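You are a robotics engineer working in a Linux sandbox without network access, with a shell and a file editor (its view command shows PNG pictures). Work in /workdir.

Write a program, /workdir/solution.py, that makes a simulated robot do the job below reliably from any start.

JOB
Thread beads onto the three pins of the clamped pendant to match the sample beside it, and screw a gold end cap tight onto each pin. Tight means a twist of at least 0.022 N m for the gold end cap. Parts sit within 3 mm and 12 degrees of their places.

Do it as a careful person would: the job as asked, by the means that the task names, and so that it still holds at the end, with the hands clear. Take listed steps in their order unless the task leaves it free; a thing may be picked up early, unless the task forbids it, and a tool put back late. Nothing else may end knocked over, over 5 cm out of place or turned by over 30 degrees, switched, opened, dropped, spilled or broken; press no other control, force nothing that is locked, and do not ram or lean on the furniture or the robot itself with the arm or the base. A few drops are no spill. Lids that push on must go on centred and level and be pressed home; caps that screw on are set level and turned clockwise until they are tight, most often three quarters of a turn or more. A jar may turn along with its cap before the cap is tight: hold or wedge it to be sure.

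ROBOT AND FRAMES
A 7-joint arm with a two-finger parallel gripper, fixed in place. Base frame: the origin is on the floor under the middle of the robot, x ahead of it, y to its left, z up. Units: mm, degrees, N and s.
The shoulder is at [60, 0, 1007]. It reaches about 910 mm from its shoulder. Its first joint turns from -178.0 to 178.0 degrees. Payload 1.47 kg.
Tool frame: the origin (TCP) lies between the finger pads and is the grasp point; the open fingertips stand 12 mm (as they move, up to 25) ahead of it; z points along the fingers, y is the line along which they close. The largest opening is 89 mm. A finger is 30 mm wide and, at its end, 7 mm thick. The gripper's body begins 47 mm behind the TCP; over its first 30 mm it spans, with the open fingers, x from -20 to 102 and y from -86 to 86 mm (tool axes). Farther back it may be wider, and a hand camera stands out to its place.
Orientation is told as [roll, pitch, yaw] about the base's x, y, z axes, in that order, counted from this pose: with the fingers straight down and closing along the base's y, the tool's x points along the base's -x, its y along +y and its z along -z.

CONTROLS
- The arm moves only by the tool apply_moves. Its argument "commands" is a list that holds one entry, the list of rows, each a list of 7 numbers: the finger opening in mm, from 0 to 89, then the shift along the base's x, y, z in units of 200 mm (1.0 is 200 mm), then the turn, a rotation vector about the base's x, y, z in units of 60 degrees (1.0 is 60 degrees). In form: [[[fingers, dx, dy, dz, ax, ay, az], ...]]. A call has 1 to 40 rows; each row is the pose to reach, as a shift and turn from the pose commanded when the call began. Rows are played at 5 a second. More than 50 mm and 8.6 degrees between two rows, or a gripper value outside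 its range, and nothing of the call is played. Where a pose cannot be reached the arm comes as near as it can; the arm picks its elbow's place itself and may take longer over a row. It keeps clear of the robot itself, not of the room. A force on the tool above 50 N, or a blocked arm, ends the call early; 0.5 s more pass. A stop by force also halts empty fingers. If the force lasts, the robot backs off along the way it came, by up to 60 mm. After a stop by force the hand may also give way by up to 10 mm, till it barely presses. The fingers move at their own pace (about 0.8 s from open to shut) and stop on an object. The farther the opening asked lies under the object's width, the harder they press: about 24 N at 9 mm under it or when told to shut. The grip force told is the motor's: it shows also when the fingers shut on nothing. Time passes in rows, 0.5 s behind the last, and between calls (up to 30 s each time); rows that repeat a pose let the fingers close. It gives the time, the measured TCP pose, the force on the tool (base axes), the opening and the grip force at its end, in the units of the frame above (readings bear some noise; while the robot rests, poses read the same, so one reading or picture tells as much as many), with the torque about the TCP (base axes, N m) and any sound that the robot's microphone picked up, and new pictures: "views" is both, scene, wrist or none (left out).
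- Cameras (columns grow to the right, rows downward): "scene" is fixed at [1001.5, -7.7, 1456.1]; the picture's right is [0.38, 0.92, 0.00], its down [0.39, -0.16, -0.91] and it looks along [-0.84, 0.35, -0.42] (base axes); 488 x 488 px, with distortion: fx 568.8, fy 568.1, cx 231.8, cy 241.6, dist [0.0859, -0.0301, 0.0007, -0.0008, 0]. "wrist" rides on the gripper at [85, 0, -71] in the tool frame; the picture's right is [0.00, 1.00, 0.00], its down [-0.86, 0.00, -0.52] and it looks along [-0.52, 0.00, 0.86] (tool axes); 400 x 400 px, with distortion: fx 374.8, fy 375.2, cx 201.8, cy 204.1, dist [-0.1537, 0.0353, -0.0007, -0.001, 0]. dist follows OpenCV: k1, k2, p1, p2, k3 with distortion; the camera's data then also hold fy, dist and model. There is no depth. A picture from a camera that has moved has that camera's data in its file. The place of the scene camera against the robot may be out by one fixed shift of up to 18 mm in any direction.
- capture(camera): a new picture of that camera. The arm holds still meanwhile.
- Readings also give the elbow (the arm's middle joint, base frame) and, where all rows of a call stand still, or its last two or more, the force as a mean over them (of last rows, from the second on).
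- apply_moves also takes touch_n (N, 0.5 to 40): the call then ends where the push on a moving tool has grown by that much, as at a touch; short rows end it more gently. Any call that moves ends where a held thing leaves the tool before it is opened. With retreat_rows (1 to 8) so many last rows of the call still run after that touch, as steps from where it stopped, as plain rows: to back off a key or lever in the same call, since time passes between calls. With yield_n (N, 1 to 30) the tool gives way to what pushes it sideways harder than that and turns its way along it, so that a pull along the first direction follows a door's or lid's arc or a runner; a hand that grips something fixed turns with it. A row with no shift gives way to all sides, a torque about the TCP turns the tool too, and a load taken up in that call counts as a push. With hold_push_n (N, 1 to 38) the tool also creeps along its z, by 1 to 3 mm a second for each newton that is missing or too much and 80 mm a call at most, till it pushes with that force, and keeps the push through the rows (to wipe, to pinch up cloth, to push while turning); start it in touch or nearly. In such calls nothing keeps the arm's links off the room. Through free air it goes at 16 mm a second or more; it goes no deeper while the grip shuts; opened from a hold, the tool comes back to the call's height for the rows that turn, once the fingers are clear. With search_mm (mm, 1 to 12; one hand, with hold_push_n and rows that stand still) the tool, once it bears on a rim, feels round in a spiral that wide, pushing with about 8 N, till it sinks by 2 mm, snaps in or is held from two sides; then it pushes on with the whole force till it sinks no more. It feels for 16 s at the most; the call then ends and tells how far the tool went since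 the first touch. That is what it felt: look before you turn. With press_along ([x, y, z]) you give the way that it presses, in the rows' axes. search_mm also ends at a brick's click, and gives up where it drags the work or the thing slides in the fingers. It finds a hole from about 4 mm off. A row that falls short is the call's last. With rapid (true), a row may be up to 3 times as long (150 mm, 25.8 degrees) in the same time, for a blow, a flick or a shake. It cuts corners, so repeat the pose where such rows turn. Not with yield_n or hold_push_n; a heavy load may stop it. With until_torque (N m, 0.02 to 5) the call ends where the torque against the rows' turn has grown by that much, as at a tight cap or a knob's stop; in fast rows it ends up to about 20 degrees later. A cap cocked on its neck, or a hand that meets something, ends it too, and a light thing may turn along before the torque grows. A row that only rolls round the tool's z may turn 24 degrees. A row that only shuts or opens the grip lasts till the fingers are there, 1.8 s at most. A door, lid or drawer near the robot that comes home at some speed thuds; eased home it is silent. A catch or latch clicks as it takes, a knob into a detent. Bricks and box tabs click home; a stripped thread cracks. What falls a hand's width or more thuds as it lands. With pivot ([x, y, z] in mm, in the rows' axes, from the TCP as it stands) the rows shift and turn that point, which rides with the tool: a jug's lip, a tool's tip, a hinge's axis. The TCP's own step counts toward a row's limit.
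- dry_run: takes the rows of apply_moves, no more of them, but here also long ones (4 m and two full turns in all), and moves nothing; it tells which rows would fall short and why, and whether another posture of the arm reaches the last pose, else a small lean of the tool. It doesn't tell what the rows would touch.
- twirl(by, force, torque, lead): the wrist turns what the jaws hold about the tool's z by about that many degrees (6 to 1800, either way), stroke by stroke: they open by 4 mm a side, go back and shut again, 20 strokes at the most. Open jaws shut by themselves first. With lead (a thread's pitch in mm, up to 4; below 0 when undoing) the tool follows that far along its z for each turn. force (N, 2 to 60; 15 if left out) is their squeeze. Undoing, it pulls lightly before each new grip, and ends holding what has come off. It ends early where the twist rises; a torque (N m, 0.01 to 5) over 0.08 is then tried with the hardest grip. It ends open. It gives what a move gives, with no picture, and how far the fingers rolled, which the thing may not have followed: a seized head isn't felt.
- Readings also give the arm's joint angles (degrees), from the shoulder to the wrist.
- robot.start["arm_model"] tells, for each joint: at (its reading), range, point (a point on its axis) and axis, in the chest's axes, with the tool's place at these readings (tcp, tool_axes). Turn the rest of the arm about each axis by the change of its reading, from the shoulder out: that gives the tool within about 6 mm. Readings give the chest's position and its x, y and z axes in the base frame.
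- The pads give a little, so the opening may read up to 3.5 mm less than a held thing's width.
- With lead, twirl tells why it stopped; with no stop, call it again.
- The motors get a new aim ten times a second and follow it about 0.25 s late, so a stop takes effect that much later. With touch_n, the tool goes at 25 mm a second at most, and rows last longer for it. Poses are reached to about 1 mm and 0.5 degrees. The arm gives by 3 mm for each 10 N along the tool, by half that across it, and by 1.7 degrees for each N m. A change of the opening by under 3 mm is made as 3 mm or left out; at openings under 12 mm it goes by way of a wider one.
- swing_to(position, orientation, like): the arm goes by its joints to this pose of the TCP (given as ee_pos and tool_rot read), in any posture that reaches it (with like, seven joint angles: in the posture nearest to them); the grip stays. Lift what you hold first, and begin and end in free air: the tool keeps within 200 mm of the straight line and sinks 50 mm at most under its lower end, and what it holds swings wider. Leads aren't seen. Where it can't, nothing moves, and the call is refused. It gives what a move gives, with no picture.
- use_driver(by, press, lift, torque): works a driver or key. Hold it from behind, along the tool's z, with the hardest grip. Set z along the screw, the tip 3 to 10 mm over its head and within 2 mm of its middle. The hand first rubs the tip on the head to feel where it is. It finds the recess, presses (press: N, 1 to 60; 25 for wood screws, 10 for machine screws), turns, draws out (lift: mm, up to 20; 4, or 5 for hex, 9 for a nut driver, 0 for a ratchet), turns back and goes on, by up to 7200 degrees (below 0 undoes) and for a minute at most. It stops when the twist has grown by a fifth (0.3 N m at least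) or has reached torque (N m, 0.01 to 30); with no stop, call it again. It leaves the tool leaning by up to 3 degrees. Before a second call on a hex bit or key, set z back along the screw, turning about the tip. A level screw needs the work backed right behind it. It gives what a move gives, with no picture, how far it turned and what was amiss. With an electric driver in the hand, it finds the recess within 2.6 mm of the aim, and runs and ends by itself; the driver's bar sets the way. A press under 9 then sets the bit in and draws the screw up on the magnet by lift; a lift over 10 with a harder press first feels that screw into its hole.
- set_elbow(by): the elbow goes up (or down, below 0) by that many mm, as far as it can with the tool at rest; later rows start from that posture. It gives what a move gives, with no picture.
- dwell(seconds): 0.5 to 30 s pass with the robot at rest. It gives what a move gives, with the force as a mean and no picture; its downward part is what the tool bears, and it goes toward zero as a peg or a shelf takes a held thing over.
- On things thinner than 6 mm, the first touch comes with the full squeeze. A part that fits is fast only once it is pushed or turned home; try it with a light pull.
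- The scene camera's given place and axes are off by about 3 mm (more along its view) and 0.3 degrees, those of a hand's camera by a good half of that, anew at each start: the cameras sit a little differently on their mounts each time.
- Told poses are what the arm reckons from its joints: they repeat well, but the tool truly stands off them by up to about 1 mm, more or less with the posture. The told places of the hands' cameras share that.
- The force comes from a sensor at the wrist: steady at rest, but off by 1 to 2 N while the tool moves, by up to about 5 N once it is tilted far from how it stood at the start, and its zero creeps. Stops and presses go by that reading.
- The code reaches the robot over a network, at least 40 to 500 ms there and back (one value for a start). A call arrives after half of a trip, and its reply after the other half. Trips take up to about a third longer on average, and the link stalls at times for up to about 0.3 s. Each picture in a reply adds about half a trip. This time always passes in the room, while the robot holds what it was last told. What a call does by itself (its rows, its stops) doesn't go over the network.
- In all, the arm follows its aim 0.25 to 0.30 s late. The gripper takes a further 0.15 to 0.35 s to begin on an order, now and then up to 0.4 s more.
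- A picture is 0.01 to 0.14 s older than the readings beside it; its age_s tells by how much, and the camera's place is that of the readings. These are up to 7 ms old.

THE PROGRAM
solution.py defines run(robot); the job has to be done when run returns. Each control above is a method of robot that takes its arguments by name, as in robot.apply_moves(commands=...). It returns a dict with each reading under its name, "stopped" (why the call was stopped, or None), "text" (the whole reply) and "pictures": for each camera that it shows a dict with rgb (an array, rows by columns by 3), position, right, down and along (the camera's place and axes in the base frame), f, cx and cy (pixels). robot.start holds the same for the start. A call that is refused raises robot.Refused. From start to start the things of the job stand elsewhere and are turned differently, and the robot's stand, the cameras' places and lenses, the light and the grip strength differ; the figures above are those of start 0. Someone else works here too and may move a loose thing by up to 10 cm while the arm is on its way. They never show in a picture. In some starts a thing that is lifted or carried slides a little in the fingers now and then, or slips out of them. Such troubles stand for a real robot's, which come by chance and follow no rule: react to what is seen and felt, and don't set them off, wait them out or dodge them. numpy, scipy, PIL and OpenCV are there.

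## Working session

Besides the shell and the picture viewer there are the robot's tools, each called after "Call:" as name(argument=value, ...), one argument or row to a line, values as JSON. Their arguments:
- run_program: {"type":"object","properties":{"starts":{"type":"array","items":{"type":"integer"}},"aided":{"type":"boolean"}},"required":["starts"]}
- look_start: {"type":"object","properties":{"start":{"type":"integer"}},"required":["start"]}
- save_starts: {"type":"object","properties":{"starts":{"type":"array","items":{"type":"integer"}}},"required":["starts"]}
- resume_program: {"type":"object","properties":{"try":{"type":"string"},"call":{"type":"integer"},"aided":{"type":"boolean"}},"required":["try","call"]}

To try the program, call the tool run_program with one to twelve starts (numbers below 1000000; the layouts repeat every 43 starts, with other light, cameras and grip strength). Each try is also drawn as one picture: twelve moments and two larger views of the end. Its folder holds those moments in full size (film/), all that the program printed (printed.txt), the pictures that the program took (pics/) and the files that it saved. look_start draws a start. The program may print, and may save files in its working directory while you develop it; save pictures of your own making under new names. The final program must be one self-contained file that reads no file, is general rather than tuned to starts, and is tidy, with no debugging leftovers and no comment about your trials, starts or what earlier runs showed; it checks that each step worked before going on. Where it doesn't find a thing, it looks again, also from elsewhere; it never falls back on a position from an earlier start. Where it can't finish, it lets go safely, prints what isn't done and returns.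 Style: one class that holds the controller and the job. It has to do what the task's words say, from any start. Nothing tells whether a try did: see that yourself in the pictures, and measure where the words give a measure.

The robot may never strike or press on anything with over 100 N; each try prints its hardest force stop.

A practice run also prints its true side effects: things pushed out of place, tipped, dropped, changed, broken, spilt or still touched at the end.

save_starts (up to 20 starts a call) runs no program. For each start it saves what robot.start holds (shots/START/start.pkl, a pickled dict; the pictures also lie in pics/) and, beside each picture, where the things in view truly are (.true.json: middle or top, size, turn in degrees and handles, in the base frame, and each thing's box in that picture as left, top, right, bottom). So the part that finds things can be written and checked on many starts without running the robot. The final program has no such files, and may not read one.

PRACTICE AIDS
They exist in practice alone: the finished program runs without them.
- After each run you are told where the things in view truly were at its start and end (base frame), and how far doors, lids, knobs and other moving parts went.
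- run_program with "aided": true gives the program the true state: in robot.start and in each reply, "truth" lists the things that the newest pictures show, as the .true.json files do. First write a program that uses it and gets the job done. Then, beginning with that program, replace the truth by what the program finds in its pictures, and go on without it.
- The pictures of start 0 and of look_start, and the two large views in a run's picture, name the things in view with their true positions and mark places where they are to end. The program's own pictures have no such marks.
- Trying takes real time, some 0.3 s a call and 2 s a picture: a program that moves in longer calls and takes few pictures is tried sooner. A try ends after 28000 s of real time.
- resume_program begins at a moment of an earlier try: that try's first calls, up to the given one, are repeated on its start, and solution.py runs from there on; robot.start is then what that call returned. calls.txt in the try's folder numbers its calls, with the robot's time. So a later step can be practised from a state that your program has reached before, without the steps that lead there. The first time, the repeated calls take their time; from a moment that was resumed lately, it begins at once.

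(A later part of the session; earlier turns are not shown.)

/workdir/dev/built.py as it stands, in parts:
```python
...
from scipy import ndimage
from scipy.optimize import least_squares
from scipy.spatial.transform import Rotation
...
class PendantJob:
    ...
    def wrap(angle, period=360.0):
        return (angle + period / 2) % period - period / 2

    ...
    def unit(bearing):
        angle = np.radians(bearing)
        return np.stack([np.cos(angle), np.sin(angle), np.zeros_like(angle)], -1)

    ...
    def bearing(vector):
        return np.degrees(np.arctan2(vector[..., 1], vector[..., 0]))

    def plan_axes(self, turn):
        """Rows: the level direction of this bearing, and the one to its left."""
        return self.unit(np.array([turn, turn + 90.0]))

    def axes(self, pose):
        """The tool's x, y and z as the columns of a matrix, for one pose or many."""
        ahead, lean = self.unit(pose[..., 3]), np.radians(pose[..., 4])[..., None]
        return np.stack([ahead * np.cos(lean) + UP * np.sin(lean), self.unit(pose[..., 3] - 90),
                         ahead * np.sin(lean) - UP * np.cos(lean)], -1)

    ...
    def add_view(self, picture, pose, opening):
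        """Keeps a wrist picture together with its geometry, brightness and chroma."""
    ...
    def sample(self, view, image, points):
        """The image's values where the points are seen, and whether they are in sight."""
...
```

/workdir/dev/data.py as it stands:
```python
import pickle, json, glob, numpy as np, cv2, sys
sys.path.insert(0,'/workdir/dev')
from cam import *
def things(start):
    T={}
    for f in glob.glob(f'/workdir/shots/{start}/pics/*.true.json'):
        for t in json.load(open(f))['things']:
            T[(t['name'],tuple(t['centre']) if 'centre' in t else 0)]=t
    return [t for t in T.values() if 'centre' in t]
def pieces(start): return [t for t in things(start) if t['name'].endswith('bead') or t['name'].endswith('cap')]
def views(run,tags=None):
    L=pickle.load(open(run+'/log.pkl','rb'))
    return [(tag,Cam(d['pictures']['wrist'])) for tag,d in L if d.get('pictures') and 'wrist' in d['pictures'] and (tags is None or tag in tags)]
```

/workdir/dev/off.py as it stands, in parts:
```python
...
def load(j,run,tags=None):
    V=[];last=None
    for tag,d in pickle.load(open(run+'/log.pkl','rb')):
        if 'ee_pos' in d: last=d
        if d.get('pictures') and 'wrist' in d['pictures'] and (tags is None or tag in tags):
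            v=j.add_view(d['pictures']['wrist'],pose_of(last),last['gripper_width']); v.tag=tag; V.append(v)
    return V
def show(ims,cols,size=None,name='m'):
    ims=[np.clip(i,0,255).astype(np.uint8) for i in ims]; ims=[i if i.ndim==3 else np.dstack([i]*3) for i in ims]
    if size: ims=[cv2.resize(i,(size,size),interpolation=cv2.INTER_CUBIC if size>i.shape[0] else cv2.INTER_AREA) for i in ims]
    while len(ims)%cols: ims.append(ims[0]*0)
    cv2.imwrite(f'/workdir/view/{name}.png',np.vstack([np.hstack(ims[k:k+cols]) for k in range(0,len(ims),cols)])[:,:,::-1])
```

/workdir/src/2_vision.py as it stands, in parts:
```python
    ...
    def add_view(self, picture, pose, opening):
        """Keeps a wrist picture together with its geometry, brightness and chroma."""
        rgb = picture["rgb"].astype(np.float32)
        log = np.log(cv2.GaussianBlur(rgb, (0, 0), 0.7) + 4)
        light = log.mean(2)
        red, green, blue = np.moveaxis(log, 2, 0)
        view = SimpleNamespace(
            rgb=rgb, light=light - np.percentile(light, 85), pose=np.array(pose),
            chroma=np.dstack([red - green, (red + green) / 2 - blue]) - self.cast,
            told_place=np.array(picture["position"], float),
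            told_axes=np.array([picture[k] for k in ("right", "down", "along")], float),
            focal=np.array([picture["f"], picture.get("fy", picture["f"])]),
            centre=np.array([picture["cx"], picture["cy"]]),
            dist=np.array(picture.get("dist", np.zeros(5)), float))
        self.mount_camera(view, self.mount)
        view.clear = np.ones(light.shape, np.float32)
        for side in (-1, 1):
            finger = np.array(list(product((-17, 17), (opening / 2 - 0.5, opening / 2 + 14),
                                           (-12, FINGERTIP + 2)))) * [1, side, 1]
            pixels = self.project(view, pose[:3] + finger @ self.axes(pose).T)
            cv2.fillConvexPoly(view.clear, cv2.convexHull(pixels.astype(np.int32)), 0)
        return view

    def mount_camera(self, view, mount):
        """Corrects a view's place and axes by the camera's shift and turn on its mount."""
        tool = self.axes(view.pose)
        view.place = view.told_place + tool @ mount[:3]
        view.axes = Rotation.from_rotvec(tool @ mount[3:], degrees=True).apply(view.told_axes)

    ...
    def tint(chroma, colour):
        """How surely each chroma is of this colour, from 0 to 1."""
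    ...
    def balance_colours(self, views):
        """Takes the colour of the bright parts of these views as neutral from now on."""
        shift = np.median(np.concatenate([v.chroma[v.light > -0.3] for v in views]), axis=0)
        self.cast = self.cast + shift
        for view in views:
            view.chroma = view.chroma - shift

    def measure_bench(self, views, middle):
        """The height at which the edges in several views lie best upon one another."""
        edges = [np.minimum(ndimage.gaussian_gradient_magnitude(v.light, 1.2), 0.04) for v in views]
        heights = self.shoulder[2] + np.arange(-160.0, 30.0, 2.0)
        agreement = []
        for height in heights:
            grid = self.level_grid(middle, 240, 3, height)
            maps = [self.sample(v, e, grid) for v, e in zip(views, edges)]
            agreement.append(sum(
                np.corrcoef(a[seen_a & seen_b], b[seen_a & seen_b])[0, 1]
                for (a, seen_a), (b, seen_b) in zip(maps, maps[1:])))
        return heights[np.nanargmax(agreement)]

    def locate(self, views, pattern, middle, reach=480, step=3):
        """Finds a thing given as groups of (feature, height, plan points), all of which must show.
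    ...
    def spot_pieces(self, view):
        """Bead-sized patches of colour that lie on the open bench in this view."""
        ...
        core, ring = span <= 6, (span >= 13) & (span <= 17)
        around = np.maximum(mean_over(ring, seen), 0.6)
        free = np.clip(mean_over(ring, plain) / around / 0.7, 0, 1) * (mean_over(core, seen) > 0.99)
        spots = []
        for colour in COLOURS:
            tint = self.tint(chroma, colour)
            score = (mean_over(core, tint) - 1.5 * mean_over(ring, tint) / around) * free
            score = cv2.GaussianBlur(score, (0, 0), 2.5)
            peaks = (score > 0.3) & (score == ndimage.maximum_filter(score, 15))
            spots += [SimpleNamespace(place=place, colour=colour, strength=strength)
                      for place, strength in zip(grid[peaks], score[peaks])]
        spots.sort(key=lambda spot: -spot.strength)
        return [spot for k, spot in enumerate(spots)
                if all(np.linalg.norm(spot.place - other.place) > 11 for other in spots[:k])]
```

View /workdir/view/m.png

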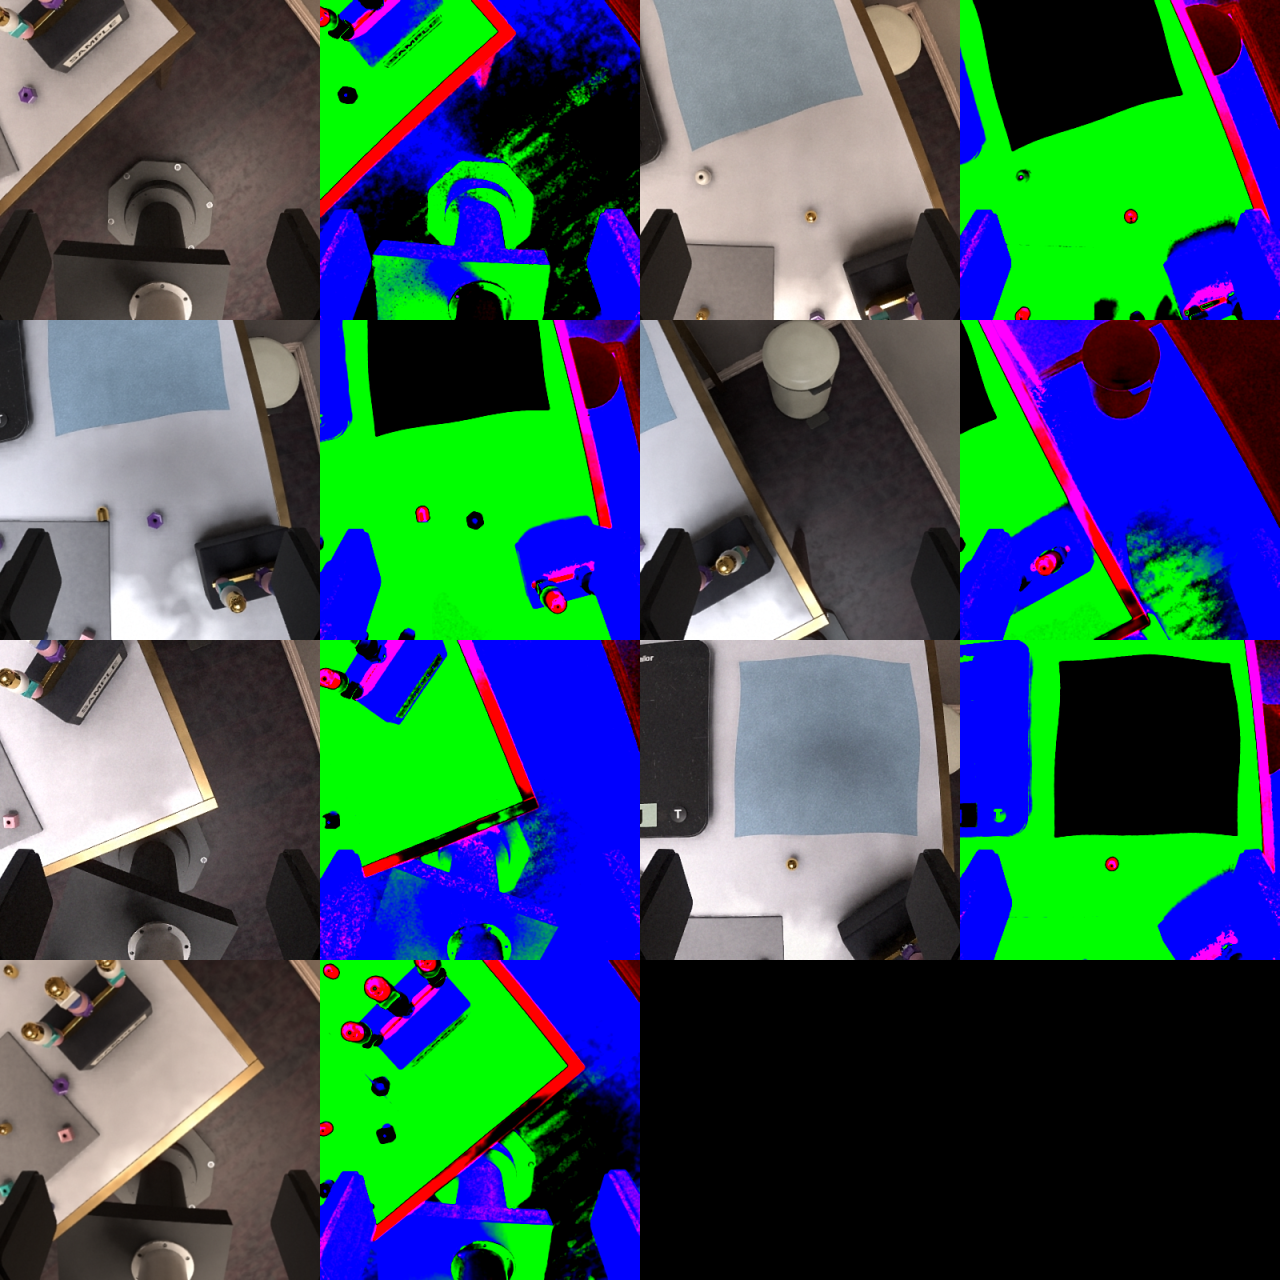

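```bash
cd /workdir/src && cat > 0_head.py <<'E'
"""Threads beads onto the clamped pendant to match the sample, and screws on the end caps.

Lengths are in mm and angles in degrees. A pose of the hand is [x, y, z, heading, lean]: the
heading is the bearing of the tool's x (the camera's side), and the lean tips the fingers
toward that bearing, so the fingers always close along a level line.
"""
from itertools import product
from types import SimpleNamespace

import cv2
import numpy as np
from scipy import ndimage
from scipy.optimize import differential_evolution, least_squares
from scipy.spatial.transform import Rotation

UP = np.array([0.0, 0.0, 1.0])

# The hand, in tool axes.
FINGERTIP = 24.4
FINGER_HALF_WIDTH = 15.0
WIDE_OPEN = 88.0
CAMERA_PLACE = np.array([85.0, 0.0, -71.0])
CAMERA_TILT = 31.0

# Log-chroma (red against green, yellow against blue) as seen beside the neutral bench.
COLOURS = {
    "pink": (0.29, 0.12), "teal": (-0.82, -0.35), "purple": (0.43, -0.47),
    "blue": (-0.20, -0.75), "gold": (0.18, 0.54), "pale": (0.015, 0.08),
}

# Number of flat sides (0 for round), and the outline as (radius, height) about the middle.
SHAPES = {
    "barrel": (0, [(5.7, -7.5), (6.7, -3.75), (7.0, 0.0), (6.7, 3.75), (5.7, 7.5)]),
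    "round": (0, [(4.5, -6.75), (6.2, -4.6), (7.2, -2.3), (7.5, 0.0), (7.2, 2.3), (6.2, 4.6),
                  (4.5, 6.75)]),
    "ribbed": (0, [(5.5, -4.5), (7.0, -2.2), (7.4, 0.0), (7.0, 2.2), (5.5, 4.5)]),
    "cube": (4, [(9.0, -6.5), (9.0, 6.5)]),
    "hexagonal": (6, [(9.0, -6.0), (9.0, 6.0)]),
    "cap": (0, [(6.0, -7.0), (6.0, 1.0), (5.5, 3.3), (4.2, 5.2), (2.3, 6.5), (0.0, 7.0)]),
}
BORE_RADIUS = 2.2

# The pendant: where its pins stand along it, and heights above the bench.
PIN_PLACES = (-34.0, 0.0, 34.0)
SEAT_HEIGHT = 69.5
TALLEST = 150.0


class PendantJob:
    """The arm's controller, the hand camera's vision and the steps of the job."""

    def __init__(self, robot):
        self.robot = robot
        self.shoulder = np.array(robot.start["arm_model"]["shoulder"]) if False else np.array([60.0, 0, 1007])
        self.bench = self.shoulder[2] - 70
        self.cast = np.zeros(2, np.float32)
        self.mount = np.zeros(6)
        self.opening = WIDE_OPEN
        self.fixtures = np.empty((0, 3))
        self.spots = []
        self.aim = None
        self.note(robot.start)

E
cat > 3_motion.py <<'E'
    # ------------------------------------------------------------------ moving

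    def azimuth(self, point):
        return self.bearing(point[..., :2] - self.shoulder[:2])

    def unwound(self, pose):
        """The same pose with its heading counted from straight out, as the last joint turns."""
        pose = np.array(pose, float)
        outward = self.azimuth(pose)
        pose[..., 3] = outward + self.wrap(pose[..., 3] - outward)
        return pose

    def note(self, reply):
        """Takes in a reply's readings, and keeps track of the pose that was last commanded."""
        self.reply = reply
        place = np.array(reply["ee_pos"], float)
        turn = Rotation.from_euler("xyz", reply["tool_rot"], degrees=True) * Rotation.from_quat(
            [0, 1, 0, 0])
        tool = turn.as_matrix()
        self.pose = self.unwound([*place, self.bearing(tool[:, 1]) + 90,
                                  np.degrees(np.arctan2(tool[2, 0], -tool[2, 2]))])
        self.width = reply["gripper_width"]
        if self.aim is not None and not reply["stopped"]:
            lag, twist = place - self.aim[0], (turn * self.aim[1].inv()).as_rotvec(degrees=True)
            if np.linalg.norm(lag) < 1.2 and np.linalg.norm(twist) < 1.0:
                place = self.aim[0] + lag / 4
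                turn = Rotation.from_rotvec(twist / 4, degrees=True) * self.aim[1]
        self.aim = place, turn
        return reply

    def rows_for(self, poses):
        turns = Rotation.from_matrix(self.axes(poses)) * self.aim[1].inv()
        return np.column_stack([np.full(len(poses), self.opening), (poses[:, :3] - self.aim[0]) / 200,
                                turns.as_rotvec(degrees=True) / 60]).tolist()

    def send(self, poses, **options):
        poses = np.atleast_2d(poses)
        rows = self.rows_for(poses)
        self.aim = poses[-1, :3], Rotation.from_matrix(self.axes(poses[-1]))
        return self.note(self.robot.apply_moves(commands=[rows], **options))

    def steps_along(self, waypoints, start=None, stride=44.0):
        """Poses, one row apart, on the straight lines through the waypoints."""
        steps, here = [], self.pose if start is None else start
        for goal in self.unwound(waypoints):
            gap = goal - here
            count = max(np.linalg.norm(gap[:3]) / stride, np.linalg.norm(gap[3:]) / 7.3)
            if count > 1e-3 or not steps:
                steps += list(np.linspace(here, goal, int(count) + 2)[1:])
            here = goal
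        return np.array(steps)

    def move(self, *waypoints, stride=44.0, rest=0, **options):
        """Goes through the waypoints; tells whether the hand got to the last one."""
        steps = self.steps_along(waypoints, stride=stride)
        views = options.pop("views", "none")
        while len(steps):
            turned = np.linalg.norm(steps[:, 3:] - self.pose[3:], axis=1)
            count = int(np.clip(np.argmax(np.append(turned, 999) > 100), 1, 36))
            part, steps = steps[:count], steps[count:]
            if not len(steps):
                part, options["views"] = np.vstack([part] + [part[-1]] * rest), views
            self.send(part, **options)
            if self.reply["stopped"] or np.linalg.norm(self.pose[:3] - part[-1, :3]) > 4:
                return False
        return abs(self.wrap(self.pose[3] - part[-1, 3])) + abs(self.pose[4] - part[-1, 4]) < 3

    def shifted(self, shift, pose=None):
        return (self.pose if pose is None else pose) + np.append(shift, [0, 0])

    def set_fingers(self, opening, rest=1, **options):
        self.opening = opening
        self.note(self.robot.apply_moves(commands=[[[opening] + [0.0] * 6] * (1 + rest)], **options))

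    def swing_home(self, azimuth):
        """Brings the arm into its working posture, elbow up, high over the bench."""
        pose = self.camera_pose(self.shoulder + 450 * self.unit(azimuth) + 340 * UP, azimuth,
                                CAMERA_TILT)
        self.aim = None
        self.note(self.robot.swing_to(
            position=pose[:3].tolist(), like=[float(azimuth), -20.0, 0.0, 90.0, 0.0, 80.0, 0.0],
            orientation=[0.0, CAMERA_TILT, float(self.wrap(azimuth - 180))]))

    # ------------------------------------------------------------------ keeping clear

    @staticmethod
    def hand_boxes(opening):
        """Boxes round the hand as (least, greatest) corners in tool axes, for y of either sign."""
        half = opening / 2
        return np.array([
            [(-FINGER_HALF_WIDTH, -1, 3), (FINGER_HALF_WIDTH, half + 7, FINGERTIP)],
            [(-16, -1, -22), (16, half + 14, 3)],
            [(-20, -1, -47), (20, min(half + 45, 86), -22)],
            [(-22, -1, -77), (103, 86, -47)],
            [(-48, -1, -135), (108, 70, -77)],
            [(-70, -1, -135), (-48, 45, -80)],
            [(-75, -1, -300), (75, 75, -135)]])

    def clearance(self, poses, opening, points):
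        """For each pose, the gap between the hand and the nearest of the points."""
        gaps = np.full(len(poses), 99.0)
        if len(points):
            local = ((points - poses[:, None, :3]) @ self.axes(poses)).astype(np.float32)
            x, y, z = local[..., 0], np.abs(local[..., 1]), local[..., 2]
            for least, most in self.hand_boxes(opening).tolist():
                outside = np.maximum.reduce([least[0] - x, x - most[0], y - most[1],
                                             least[2] - z, z - most[2]])
                gaps = np.minimum(gaps, outside.min(1))
        return gaps

    def lowest(self, poses, first_box=0):
        """The height of the hand's lowest corner."""
        corners = np.array([(x, 0, z) for box in self.hand_boxes(WIDE_OPEN)[first_box:]
                            for x, z in product(box[:, 0], box[:, 2])])
        return poses[..., 2] + (self.axes(poses)[..., 2, :] @ corners.T).min(-1)

    def reach_left(self, poses):
        """How much farther the arm could stretch, fold or turn its last joint, whichever is least."""
        along = self.axes(poses)[..., 2]
        wrist = poses[..., :3] - 247 * along - self.shoulder
        axial = np.sum(wrist * along, -1)
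        radial = np.linalg.norm(wrist - axial[..., None] * along, axis=-1) - 76
        return np.minimum.reduce([
            630 - np.hypot(axial, radial), np.linalg.norm(wrist[..., :2], axis=-1) - 190,
            160 - np.abs(self.wrap(poses[..., 3] - self.bearing(wrist)))])

    def raised(self, pose, floor):
        """The pose lifted until the hand is above the floor, and drawn in as the reach requires."""
        pose = self.shifted(max(floor - self.lowest(pose), 0) * UP, pose)
        inward = np.outer(np.arange(0, 200, 5), np.append(-self.unit(self.azimuth(pose)), [0, 0]))
        return (pose + inward)[np.argmax(self.reach_left(pose + inward) > 0)]

    def travel(self, goal, opening=None, **options):
        """Goes to the goal by the lowest way that keeps clear of the clamp and the sample."""
        goal, widest = self.unwound(goal), max(self.opening, opening or 0)
        ends = self.clearance(np.array([self.pose, goal]), widest, self.fixtures)
        for height in (35, 70, 105, TALLEST + 15):
            way = [self.raised(pose, self.bench + height) for pose in (self.pose, goal)] + [goal]
            steps = self.steps_along(way, stride=12)
            if (self.clearance(steps, widest, self.fixtures).min() > min(12, ends.min() - 1)
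                    and self.reach_left(steps).min() > -10):
                break
        if opening is not None:
            self.opening = opening
        if self.move(*way, **options):
            return True
        print("travel short", self.pose, goal, self.reply["stopped"])  #dbg
        return False

    def add_fixture(self, thing, blocks):
        """Enters a tall thing as blocks of (half length, half width, foot, top) about its place."""
        for length, width, foot, top in blocks:
            x, y, z = np.meshgrid(*(np.linspace(a, b, int((b - a) / 9) + 2) for a, b in (
                (-length, length), (-width, width), (foot, top))))
            shell = (abs(x) == length) | (abs(y) == width) | (z == top)
            points = np.column_stack([x[shell], y[shell]]) @ self.plan_axes(thing.turn)
            self.fixtures = np.vstack([self.fixtures, thing.place + points + np.outer(z[shell], UP)])

    # ------------------------------------------------------------------ looking

    def camera_pose(self, place, heading, lean):
        """The hand's pose that brings the camera to this place."""
        pose = np.array([*place, heading, lean], float)
        pose[:3] -= self.axes(pose) @ CAMERA_PLACE
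        return pose

    def viewing_pose(self, target, heading, lean, distance, right=0.0, down=0.0):
        """The pose from which the target is seen at this distance, so far off the picture's middle."""
        looking = self.axes(np.array([0, 0, 0, heading, lean - CAMERA_TILT], float))
        return self.camera_pose(target - looking @ [-down, right, distance], heading, lean)

    def look(self, pose=None, opening=None):
        """A wrist picture from this pose, or from where the hand is."""
        if pose is not None:
            self.travel(pose, opening, rest=2, views="wrist")
        shown = self.reply.get("pictures") if pose is not None else None
        shown = shown or self.robot.capture(camera="wrist")["pictures"]
        return self.add_view(shown["wrist"], self.pose, self.width)

E
python - <<'E'
import pickle
d=pickle.load(open('/workdir/shots/0/start.pkl','rb'))
print(d.keys()); print(d['arm_model']); print(d['text'][:600])
E
```

```text
dict_keys(['stopped', 'text', 'clock', 'ee_pos', 'tool_rot', 'contact_force', 'wrist_torque', 'gripper_width', 'gripper_force', 'joint angles', 'elbow', 'chest position', 'chest axes', 'pictures', 'arm_model'])
{'at': [85.28, -42.34, -31.8, 88.33, -26.2, 126.6, -135.63], 'range': [[-175.0, 175.0], [-116.0, 118.0], [-175.0, 175.0], [-3.0, 181.0], [-175.0, 175.0], [-95.0, 178.0], [-175.0, 175.0]], 'point': [[60.0, 0.0, 0.0], [60.0, 0.0, 0.0], [43.8, -196.7, 216.6], [74.1, -166.1, 246.6], [265.4, -26.6, 505.9], [265.4, -26.6, 505.9], [319.5, 26.3, 408.7]], 'axis': [[0.0, 0.0, 1.0], [-0.9966, 0.0822, 0.0], [-0.0554, -0.6713, 0.7391], [-0.815, 0.458, 0.3549], [0.5749, 0.563, 0.5937], [-0.6994, 0.7147, -0.0004], [-0.002, -0.0025, -1.0]], 'slides': [False, False, False, False, False, False, False], 'tcp': [319.2, 26.0, 258.9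], 'tool_axes': [[-1.0, -0.0003, 0.002], [-0.0003, 1.0, -0.0025], [-0.002, -0.0025, -1.0]]}
clock: 0.0
ee_pos: [319.1, 26.1, 1265.9]
tool_rot: [-0.1, 0.1, 0.0]
contact_force: [0.0, 0.0, 0.0]
wrist_torque: [0.0, 0.0, 0.0]
gripper_width: 88.7
gripper_force: 0.1
joint angles: [85.3, -42.3, -31.8, 88.3, -26.2, 126.6, -135.6]
elbow: [74.2, -166.0, 1254.0]
chest position: [-0.2, 0.0, 1007.0]
chest axes: [[1.0, 0.0, 0.0], [0.0, 1.0, 0.0], [0.0, 0.0, 1.0]]
```

```bash
cd /workdir/dev; python - <<'E'
from data import *
out=[]
for s in range(43):
    d=pickle.load(open(f'/workdir/shots/{s}/start.pkl','rb')); p=d['pictures']['scene']
    o,a=np.array(p['position']),np.array(p['along']); q=o+a*(937-o[2])/a[2]
    c=np.array([t['centre'][:2] for t in pieces(s)]).mean(0)
    az=lambda q:np.degrees(np.arctan2(q[1],q[0]-60))
    out.append((s,round(az(c)),round(az(q)-az(c)),round(az(np.array(d['ee_pos']))-az(c)),round(np.hypot(c[0]-60,c[1]))))
print(out)
print([(s,t['name'],t['tilt']) for s in range(43) for t in pieces(s) if t['tilt']>5])
E
```

```text
[(0, 56, 46, -51, 376), (1, 58, -48, 26, 465), (2, 66, -62, 28, 396), (3, 55, 45, 39, 469), (4, -8, -42, -53, 522), (5, 68, -44, -7, 456), (6, 60, -69, 36, 499), (7, 62, -89, -1, 504), (8, 56, -64, 31, 434), (9, 48, -64, -16, 510), (10, 61, -45, -42, 398), (11, 66, -37, 19, 383), (12, -45, -36, -34, 534), (13, 3, -70, -34, 517), (14, 67, 58, 21, 517), (15, 60, -43, 2, 501), (16, 51, 60, -20, 523), (17, 23, 5, 27, 500), (18, 65, 37, 20, 517), (19, 64, 58, 1, 436), (20, 23, -65, -27, 438), (21, 64, -28, 34, 555), (22, 19, 55, -20, 391), (23, 56, 17, 34, 368), (24, 61, 7, -4, 388), (25, 43, -45, -17, 387), (26, 73, -69, 41, 530), (27, 70, -62, -25, 478), (28, -48, -25, -35, 482), (29, -43, -39, 30, 474), (30, 63, -36, 7, 452), (31, 13, -45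, 3, 411), (32, 26, -25, 0, 492), (33, 60, -38, 17, 530), (34, 59, 30, -8, 376), (35, 71, -48, -24, 453), (36, 73, -82, 36, 424), (37, 51, 19, 47, 557), (38, 25, 8, -15, 451), (39, 74, -74, -52, 490), (40, 14, -55, -27, 367), (41, 15, -59, -44, 430), (42, 56, -73, -16, 430)]
[(0, 'purple hexagonal bead', 25), (2, 'pink round bead', 90), (3, 'teal cube bead', 26), (3, 'teal cube bead', 26), (5, 'pink barrel bead', 180), (10, 'teal cube bead', 31), (11, 'pink barrel bead', 90), (13, 'silver ribbed bead', 180), (14, 'teal cube bead', 90), (17, 'purple hexagonal bead', 28), (19, 'teal cube bead', 30), (21, 'teal cube bead', 90), (21, 'gold end cap', 90), (22, 'pink barrel bead', 90), (23, 'purple hexagonal bead', 32), (23, 'white round bead', 90), (25, 'teal cube bead', 90), (25, 'purple hexagonal bead', 28), (27, 'white round bead', 180), (28, 'teal cube bead', 90), (29, 'purple hexagonal bead', 25), (31, 'blue barrel bead', 90), (32, 'teal cube bead', 90), (33, 'white cube bead', 90), (38, 'white round bead', 90), (39, 'pink round bead', 90), (39, 'teal cube bead', 90), (40, 'purple hexagonal bead', 180), (40, 'white cube bead', 90), (40, 'gold end cap', 90)]
```

```bash
cd /workdir/dev; python - <<'E'
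from data import *
az=lambda q:np.degrees(np.arctan2(q[1],q[0]-60))
for z in (1007,1050,1080,1110,1150):
  out=[]
  for s in range(43):
    d=pickle.load(open(f'/workdir/shots/{s}/start.pkl','rb')); p=d['pictures']['scene']
    o,a=np.array(p['position']),np.array(p['along']); q=o+a*(z-o[2])/a[2]
    c=np.array([t['centre'][:2] for t in pieces(s)]).mean(0)
    out.append(az(q)-az(c))
  print(z,np.percentile(out,[0,10,50,90,100]).round())
E
```

```text
1007 [-55. -44. -26.  26.  41.]
1050 [-39. -28. -16.  16.  26.]
1080 [-25. -18.  -5.   9.  12.]
1110 [-32.  -9.  -2.  10.  18.]
1150 [-58. -22.  10.  25.  36.]
```

```bash
cd /workdir/src && python - <<'E'
s=open('0_head.py').read()
s=s.replace('''np.array(robot.start["arm_model"]["shoulder"]) if False else np.array([60.0, 0, 1007])''','''np.add(robot.start["chest position"], robot.start["arm_model"]["point"][1])''')
s=s.replace("from scipy.optimize import differential_evolution, least_squares","from scipy.optimize import least_squares")
s=s.replace("        self.aim = None\n","        self.random = np.random.default_rng(0)\n        self.aim = None\n")
open('0_head.py','w').write(s)
E
cat > 4_setup.py <<'E'
    # ------------------------------------------------------------------ finding the work

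    def look_down(self, places, heading, height):
        """Pictures from straight above these places, or from as near to them as the arm gets."""
        poses = [self.camera_pose(np.append(place[:2], self.bench + height), heading, CAMERA_TILT)
                 for place in places]
        return [self.look(self.raised(pose, self.bench + TALLEST + 50), WIDE_OPEN) for pose in poses]

    def find_clamp(self):
        """Looks over the bench, first where the scene camera points, until the clamp shows."""
        scene = self.robot.start["pictures"]["scene"]
        place, along = np.array(scene["position"]), np.array(scene["along"])
        first = self.azimuth(place + along * (self.bench + TALLEST - place[2]) / along[2])
        circle = self.unit(np.arange(0.0, 360.0, 30.0))[:, :2]
        pattern = [("dark", 6, 35 * circle), ("plain", 3, 50 * circle),
                   ("gold", SEAT_HEIGHT - 2, [(x, 0) for x in (-34, -17, 0, 17, 34)])]
        for turn in (0, 40, -40, 80, -80, 120, -120):
            azimuth = np.clip(first + turn, -140, 140)
            self.swing_home(azimuth)
            outward, left = self.plan_axes(azimuth)
            middle = self.shoulder + 460 * outward
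            views = self.look_down([middle + y * left for y in (-120, 0, 120)], azimuth, 420)
            self.balance_colours(views)
            self.bench = self.measure_bench(views, middle)
            clamp = self.locate(views, pattern, middle)
            print("clamp", clamp, self.bench, self.cast)  #dbg
            if clamp.match > 0.55:
                self.outward = self.azimuth(clamp.place) + self.wrap(
                    clamp.turn + 90 - self.azimuth(clamp.place), 180)
                self.clamp = clamp
                self.add_fixture(clamp, CLAMP_BLOCKS)
                return
            self.bench = self.shoulder[2] - 70
        raise RuntimeError("the clamp was not found")

    def pin_strip(self, view, foot, heights, reach):
        """The picture on an upright strip through a pin, facing the camera: rows are heights."""
        across = self.unit(self.bearing(foot - view.place) + 90)
        offsets = np.arange(-reach, reach + 0.05, 0.1)
        points = foot + heights[:, None, None] * UP + offsets[:, None] * across
        return points, self.sample(view, view.rgb, points)[0], self.sample(view, view.chroma, points)[0]

    def sight_pin(self, view, foot, reach):
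        """The direction of a pin's middle line in the camera's own axes."""
        points, rgb, chroma = self.pin_strip(view, foot, np.arange(14.0, 42.0, 0.7), reach)
        middle = ndimage.gaussian_filter1d(self.tint(chroma, "gold").mean(0), 8)[30:-30].argmax() + 30
        near = slice(middle - 30, middle + 31)
        rgb = rgb[:, near]
        behind = np.linspace(rgb[:, :5].mean(1), rgb[:, -5:].mean(1), rgb.shape[1], axis=1)
        unlike = np.median(np.linalg.norm(rgb - behind, axis=2), axis=0)
        cover = np.clip(unlike / (0.4 * unlike.max()) - 0.4, 0, 1)
        line = cover @ points[:, near].mean(0) / cover.sum()
        return view.axes @ (line - view.place)

    def measure_pins(self):
        """Places the three pins, and the camera on its mount, from views on three sides."""
        target = self.clamp.place + (SEAT_HEIGHT + 30) * UP
        views = [self.look(self.viewing_pose(target, self.outward + turn, lean, 190, right, down))
                 for turn, lean, right, down in (
                     (90, 0, 70, 0), (90, 0, -70, 0), (0, -30, 55, 0), (0, -30, -55, 0),
                     (0, 0, 0, 10), (-90, 0, 70, 0), (-90, 0, -70, 0))]
        self.fit_pins(views)

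    def fit_pins(self, views):
        feet = (self.clamp.place + SEAT_HEIGHT * UP
                + np.outer(PIN_PLACES, self.unit(self.outward + 90)))

        def misses(guess):
            gaps = []
            for view, seen in zip(views, sights):
                self.mount_camera(view, guess[:6])
                rays = self.unit(self.bearing(seen @ view.axes) + 90)[:, :2]
                gaps += list(np.sum((guess[6:].reshape(3, 2) - view.place[:2]) * rays, 1))
            return np.concatenate([gaps, 0.1 * guess[:3], guess[3:6]])

        for reach in (11, 6, 4):
            sights = [np.array([self.sight_pin(view, foot, reach) for foot in feet]) for view in views]
            fit = least_squares(misses, np.append(self.mount, feet[:, :2]), loss="soft_l1", f_scale=0.2)
            self.mount, feet[:, :2] = fit.x[:6], fit.x[6:].reshape(3, 2)
            error = np.median(np.abs(misses(fit.x)[:-6]))
        print("pins", feet, self.mount, error, misses(fit.x)[:-6].reshape(-1, 3).T)  #dbg
        spacing = np.linalg.norm(np.diff(feet, axis=0), axis=1)
        if error > 0.4 or np.abs(spacing - np.diff(PIN_PLACES)).max() > 1.5:
            raise RuntimeError("the pins could not be made out")
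        heights = np.arange(15.0, 95.0, 0.25)
        self.pins = []
        for foot in feet:
            tips = []
            for view in views:
                _, rgb, _ = self.pin_strip(view, foot, heights, 2.5)
                core = rgb[:, 17:34]
                unlike = np.minimum(*(np.linalg.norm(core - rgb[:, [side]], axis=2).mean(1)
                                      for side in (0, -1)))
                tips.append(heights[np.cumsum(
                    np.minimum(unlike / np.median(unlike[:80]), 0.8) - 0.4).argmax()])
            print("tips", foot[2] + np.array(tips))  #dbg
            self.pins.append(SimpleNamespace(tip=foot + np.median(tips) * UP, top=None))
        self.outward += self.wrap(self.bearing(feet[2] - feet[0]) - 90 - self.outward)
        self.bench = self.measure_bench(views, feet[1])
        print("bench", self.bench)  #dbg

    def survey(self, number=0):
        """Looks down on the bench to both sides of the clamp; later rounds look from elsewhere."""
        outward, left = self.plan_axes(self.outward)
        ahead, aside = ((0, 0), (110, 60), (-70, -60))[number % 3]
        places = [self.clamp.place + ahead * outward + (aside + y) * left
                  for y in np.linspace(-330, 330, 6)]
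        if np.linalg.norm(places[0] - self.pose[:3]) > np.linalg.norm(places[-1] - self.pose[:3]):
            places.reverse()
        return self.look_down(places, self.outward, 400)

    def find_sample(self):
        stand = [(x, y) for x in (-36, 0, 36) for y in (-22, 22)]
        around = [(x, y) for x in (-60, 0, 60) for y in (-45, 45)] + [(-60, 0), (60, 0)]
        pattern = [("gold", height, [(x, 0)]) for x, height in zip(PIN_PLACES, (121, 142, 121))]
        pattern += [("dark", 42, stand), ("plain", 3, around)]
        views = []
        for number in range(3):
            views += self.survey(number)
            sample = self.locate(views, pattern, self.clamp.place)
            print("sample", sample)  #dbg
            if sample.match > 0.6:
                self.model = sample
                self.add_fixture(sample, SAMPLE_BLOCKS)
                self.enter_spots(views)
                return
        raise RuntimeError("the sample was not found")

    def in_sight(self, place, target, margin):
        """Whether the line from the target to a camera's place passes the clamp and the sample."""
        line = (place - target) / np.linalg.norm(place - target)
        along = (self.fixtures - target) @ line
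        beside = np.linalg.norm(self.fixtures - target - np.outer(along, line), axis=1)
        return not np.any((along > 12) & (beside < margin))

    def enter_spots(self, views):
        """Adds the pieces that these views show to those known, by colour and rough place."""
        for view in views:
            for spot in self.spot_pieces(view):
                if not self.in_sight(view.place, spot.place, 9):
                    continue
                known = [s for s in self.spots if np.linalg.norm(s.place[:2] - spot.place[:2]) < 13]
                if not known:
                    self.spots.append(spot)
                elif known[0].strength < spot.strength:
                    vars(known[0]).update(vars(spot))

    def close_views(self, target):
        """Two near pictures of a place on the bench, one steep and one slanting."""
        options = []
        for heading, lean in product(self.outward + np.arange(-180, 180, 30), (0, -20, 20, 40)):
            pair = self.unwound([self.viewing_pose(target, heading, lean, 160, -45, -45),
                                 self.viewing_pose(target, heading, lean, 175, 35, 30)])
            if (self.reach_left(pair).min() > 0 and self.lowest(pair).min() > self.bench + 30
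                    and self.clearance(pair, WIDE_OPEN, self.fixtures).min() > 12):
                hidden = sum(not self.in_sight(p[:3] + self.axes(p) @ CAMERA_PLACE, target, 14)
                             for p in pair)
                options.append((500 * hidden + 6 * abs(lean) + abs(pair[0, 3] - self.pose[3]), pair))
        if not options:
            return []
        return [self.look(pose, WIDE_OPEN) for pose in min(options, key=lambda o: o[0])[1]]

E
python - <<'E'
s=open('/workdir/src/0_head.py').read()
s=s.replace("TALLEST = 150.0\n","""TALLEST = 150.0

# What stands tall, as blocks of (half length, half width, foot, top).
CLAMP_BLOCKS = [(22, 22, 12, 45), (30, 16, 30, 62), (9, 30, 35, 60), (43, 9, 55, 128),
                (9, 9, 128, TALLEST)]
SAMPLE_BLOCKS = [(48, 33, 8, 47), (45, 11, 47, 130), (11, 11, 130, TALLEST)]
""")
open('/workdir/src/0_head.py','w').write(s)
s=open('/workdir/src/2_vision.py').read()
s=s.replace("score > 0.3)","score > 0.45)")
s=s.replace('''        self.mount_camera(view, self.mount)
        view.clear''','''        self.mount_camera(view, self.mount)
        self.robot.keep(picture, pose, opening)  #dbg
        view.clear''')
s=s.replace("np.arange(-160.0, 30.0, 2.0)","np.arange(-160.0, 30.0, 1.0)")
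open('/workdir/src/2_vision.py','w').write(s)
E
cd /workdir/dev && cat > hook.py <<'E'


class Tap:
    """Development wrapper: keeps every picture and a short line for every call."""
    def __init__(s, robot):
        import pickle
        s.r, s.start, s.Refused, s.pics, s.tag, s.n = robot, robot.start, robot.Refused, [], '', 0
        s.f = open('calls.log', 'w', buffering=1)
        s.pk = open('views.pkl', 'wb')
        np.set_printoptions(suppress=True, linewidth=200, precision=2)
        global print
        print = s.say
    def say(s, *a):
        s.f.write('# ' + ' '.join(str(x) for x in a) + '\n')
    def keep(s, picture, pose, opening):
        import pickle, sys
        fr = sys._getframe(3); names = []
        while fr and fr.f_code.co_name != 'run':
            names.append(fr.f_code.co_name); fr = fr.f_back
        pickle.dump(dict(picture=picture, pose=np.array(pose), opening=opening, tag=names, call=s.n), s.pk); s.pk.flush()
        s.pics.append(0); s.say('view', len(s.pics) - 1, names[:2])
    def __getattr__(s, name):
        def call(**kw):
            d = getattr(s.r, name)(**kw); s.n += 1
            o = {k: v for k, v in kw.items() if k not in ('commands', 'views')}
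            if 'ee_pos' in d:
                extra = ' '.join(l for l in d['text'].split('\n') if ':' not in l or l.split(':')[0] not in ('clock','ee_pos','tool_rot','contact_force','wrist_torque','gripper_width','gripper_force','joint angles','elbow','chest position','chest axes'))
                if 'joints allow' in extra: extra = extra[:extra.index('joints allow')] + extra[extra.index('joints allow'):].partition(']')[2]
                s.f.write(f"{s.n} {name[:5]} {len(kw['commands'][0]) if 'commands' in kw else ''} {o or ''} t={d['clock']} p={d['ee_pos']} r={d['tool_rot']} F={d['contact_force']} T={d['wrist_torque']} w={d['gripper_width']}/{d['gripper_force']} j={[round(x) for x in d['joint angles']]} e={round(d['elbow'][2])} {d['stopped'] or ''} {extra[:300] if o or d['stopped'] else ''}\n")
            else:
                s.f.write(f"{s.n} {name} {d.get('text','')[:300] if name!='capture' else ''}\n")
            return d
        return call
E
cat > r1.py <<'E'


def run(robot):
    j = PendantJob(Tap(robot))
    j.find_clamp()
    try: j.measure_pins()
    except RuntimeError as e: print(e)
    j.find_sample()
    s = j.model
    out = j.azimuth(s.place) + j.wrap(s.turn + 90 - j.azimuth(s.place), 180)
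    for turn, lean, right in ((0, -30, 40), (0, -30, -40), (0, -15, 0)):
        j.look(j.viewing_pose(s.place + 105 * UP, out + turn, lean, 200, right, 0))
    print(j.robot.dry_run(commands=[j.rows_for(np.array([j.shifted([0, 0, 30]), j.shifted(400 * j.unit(out))]))]))
    todo = sorted(j.spots, key=lambda p: j.azimuth(p.place))
    for p in todo:
        print('spot', p.colour, p.place, p.strength)
        j.close_views(p.place)
E
cat > build.sh <<'E'
#!/bin/bash
# build.sh runner.py  -> development solution.py ;  build.sh final -> clean solution.py
cd /workdir
if [ "$1" = final ]; then cat src/*.py src/run.txt | grep -v '#dbg' > solution.py
else cat src/*.py dev/hook.py dev/$1 > solution.py; fi
python -m py_compile solution.py && wc -l solution.py
E
chmod +x build.sh; ./build.sh r1.py
```

```text
640 solution.py
```

Call:
run_program(
  starts=[21],
)

```text
start 21: the program crashed; ended at 31 s after 11 calls; force stops 0; side effects: none; picture: runs/015_start21/film.png
truly, at the start (base frame, mm): pink barrel bead middle [357.0, 425.0, 952.0], turned -35.0 degrees; teal cube bead middle [129.0, 564.0, 951.0], turned -31.0 degrees; white round bead middle [400.0, 518.0, 947.0], turned 161.0 degrees; silver ribbed bead middle [128.0, 637.0, 949.0], turned 105.0 degrees; purple hexagonal bead middle [519.0, 327.0, 946.0], turned 76.0 degrees; pink round bead middle [361.0, 556.0, 947.0], turned 93.0 degrees; blue barrel bead middle [345.0, 356.0, 952.0], turned -35.0 degrees; white cube bead middle [303.0, 552.0, 946.0], turned -128.0 degrees; pink barrel bead middle [273.0, 529.0, 947.0], turned -60.0 degrees; teal cube bead middle [279.0, 421.0, 947.0], turned -159.0 degrees; white round bead middle [220.0, 710.0, 947.0], turned 4.0 degrees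; gold end cap middle [168.0, 595.0, 952.0], turned -51.0 degrees; gold end cap middle [493.0, 377.0, 946.0], turned -45.0 degrees; gold end cap middle [391.0, 409.0, 952.0], turned -69.0 degrees; teal barrel bead middle [161.0, 525.0, 952.0], turned -31.0 degrees; flocked bead board middle [168.0, 595.0, 942.0], turned -51.0 degrees
truly, at the end (base frame, mm): pink barrel bead middle [357.0, 425.0, 952.0], turned -35.0 degrees; teal cube bead middle [129.0, 564.0, 951.0], turned -31.0 degrees; white round bead middle [400.0, 518.0, 947.0], turned 161.0 degrees; silver ribbed bead middle [128.0, 637.0, 949.0], turned 105.0 degrees; purple hexagonal bead middle [519.0, 327.0, 946.0], turned 76.0 degrees; pink round bead middle [361.0, 556.0, 947.0], turned 93.0 degrees; blue barrel bead middle [345.0, 356.0, 952.0], turned -35.0 degrees; white cube bead middle [303.0, 552.0, 946.0], turned -128.0 degrees; pink barrel bead middle [273.0, 529.0, 947.0], turned -60.0 degrees; teal cube bead middle [279.0, 421.0, 947.0], turned -159.0 degrees; white round bead middle [220.0, 710.0, 947.0], turned 4.0 degrees; gold end cap middle [168.0, 595.0, 952.0], turned -51.0 degrees; gold end cap middle [493.0, 377.0, 946.0], turned -45.0 degrees; gold end cap middle [391.0, 409.0, 952.0], turned -69.0 degrees; purple round bead middle [398.0, 454.0, 952.0], turned -35.0 degrees; flocked bead board middle [386.0, 385.0, 942.0], turned -55.0 degrees
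truly, parts that move: bench scale tare button slides from 0 (shut) to 2 (open) mm: -0 at the start, -0 to -0 on the way, -0 at the end
solution.py:479: RuntimeWarning: invalid value encountered in divide
  cover = np.clip(unlike / (0.4 * unlike.max()) - 0.4, 0, 1)
Traceback (most recent call last):
  File "solution.py", line 629, in run
    try: j.measure_pins()
         ~~~~~~~~~~~~~~^^
  File "solution.py", line 490, in measure_pins
    self.fit_pins(views)
    ~~~~~~~~~~~~~^^^^^^^
  File "solution.py", line 506, in fit_pins
    fit = least_squares(misses, np.append(self.mount, feet[:, :2]), loss="soft_l1", f_scale=0.2)
ValueError: Residuals are not finite in the initial point.
```

```bash
cd /workdir/dev; cat >> off.py <<'E'
class Nil:
    def keep(s,*a): pass
def records(run):
    f=open(run+'/views.pkl','rb'); out=[]
    while True:
        try: out.append(pickle.load(f))
        except EOFError: return out
_blank=blank
def blank():
    j=_blank(); j.robot=Nil(); j.fixtures=np.empty((0,3)); j.spots=[]; j.random=np.random.default_rng(0); return j
def mk(j,rs):
    V=[j.add_view(r['picture'],r['pose'],r['opening']) for r in rs]
    for v,r in zip(V,rs): v.tag=r['tag']
    return V
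E
cut -c1-260 ../runs/015_start21/calls.log; python - <<'E'
from off import *
j=blank(); V=mk(j,records('/workdir/runs/015_start21'))
show([v.rgb for v in V],5,320)
E
```

```text
1 swing  {'position': [262.8383141974605, 360.52707145064863, 1242.3628852827953], 'like': [60.65605699178922, -20.0, 0.0, 90.0, 0.0, 80.0, 0.0], 'orientation': [0.0, 31.0, -119.34394300821077]} t=2.2 p=[263.1, 360.9, 1242.1] r=[0.0, 31.1, -119.6] F=[0.1, 0.3,
2 apply 6  t=4.1 p=[371.8, 309.9, 1252.5] r=[-0.2, 30.9, -119.4] F=[0.0, 0.6, 0.5] T=[-0.11, 0.01, 0.0] w=88.7/0.0 j=[37, -24, 2, 105, 13, 71, -23] e=1296  
# view 0 ['look_down', 'find_clamp']
3 apply 6  t=6.1 p=[267.4, 368.9, 1252.9] r=[0.0, 31.0, -119.3] F=[0.2, 0.9, 0.4] T=[-0.16, 0.04, -0.01] w=88.7/0.0 j=[39, -30, 14, 108, 12, 70, -9] e=1287  
# view 1 ['look_down', 'find_clamp']
4 apply 6  t=8.0 p=[162.7, 427.9, 1252.9] r=[0.0, 30.9, -119.3] F=[0.3, 0.1, 0.5] T=[-0.03, 0.04, 0.03] w=88.7/0.0 j=[39, -29, 28, 105, 10, 70, 6] e=1286  
# view 2 ['look_down', 'find_clamp']
# clamp namespace(match=np.float32(0.68028384), turn=np.float64(136.0), place=array([306.52, 484.88, 940.  ])) 940.0 [-0.   -0.06]
5 apply 15  t=12.6 p=[248.3, 443.2, 1131.5] r=[0.0, -0.2, -43.9] F=[0.4, 0.2, 0.7] T=[-0.02, 0.05, 0.01] w=88.7/0.1 j=[48, 2, 20, 87, -1, 91, -68] e=1298  
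# view 3 ['measure_pins']
6 apply 7  t=15.2 p=[342.9, 537.6, 1132.4] r=[0.1, -0.1, -43.8] F=[0.1, 0.4, 0.4] T=[-0.06, 0.02, 0.0] w=88.7/0.2 j=[58, 45, 16, 24, -13, 112, -71] e=1180  
# travel short [ 342.9  537.6 1132.4  136.2   -0.1] [ 345.9   544.16 1131.36  136.      0.  ] None
# view 4 ['measure_pins']
7 apply 21  t=20.1 p=[253.0, 442.2, 1128.7] r=[-0.4, -29.8, -133.9] F=[0.6, -0.8, 0.2] T=[0.11, 0.08, -0.08] w=88.7/0.0 j=[59, 48, 9, 18, 6, 142, 25] e=1166  
# travel short [ 253.   442.2 1128.7   45.9  -29.8] [ 306.6   564.13 1112.63   46.    -30.  ] None
# view 5 ['measure_pins']
8 apply 9  t=22.1 p=[324.4, 394.9, 1127.1] r=[0.1, -30.0, -134.1] F=[0.6, -0.3, 0.1] T=[0.06, 0.09, -0.05] w=88.7/0.1 j=[51, 41, 9, 30, 1, 139, 13] e=1192  
# travel short [ 324.4   394.9  1127.1    45.95  -30.  ] [ 385.73  487.72 1112.63   46.    -30.  ] None
# view 6 ['measure_pins']
9 apply 9  t=24.8 p=[321.3, 500.2, 1127.0] r=[0.1, -0.1, -133.9] F=[0.4, 0.7, 0.6] T=[-0.09, 0.06, 0.01] w=88.7/0.1 j=[55, 22, 11, 62, -4, 96, 18] e=1259  
# view 7 ['measure_pins']
10 apply 17  t=29.3 p=[363.6, 526.0, 1131.3] r=[0.1, 0.0, 135.9] F=[-0.2, 0.2, 0.0] T=[-0.03, -0.02, 0.0] w=88.7/0.0 j=[60, 43, -1, 26, 1, 111, 104] e=1184  
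# view 8 ['measure_pins']
11 apply 6  t=31.3 p=[266.8, 425.7, 1132.8] r=[0.1, -0.1, 135.8] F=[0.3, 0.5, 0.0] T=[-0.08, 0.05, 0.01] w=88.7/0.0 j=[63, 1, 1, 89, 0, 90, 108] e=1299  
# view 9 ['measure_pins']
```

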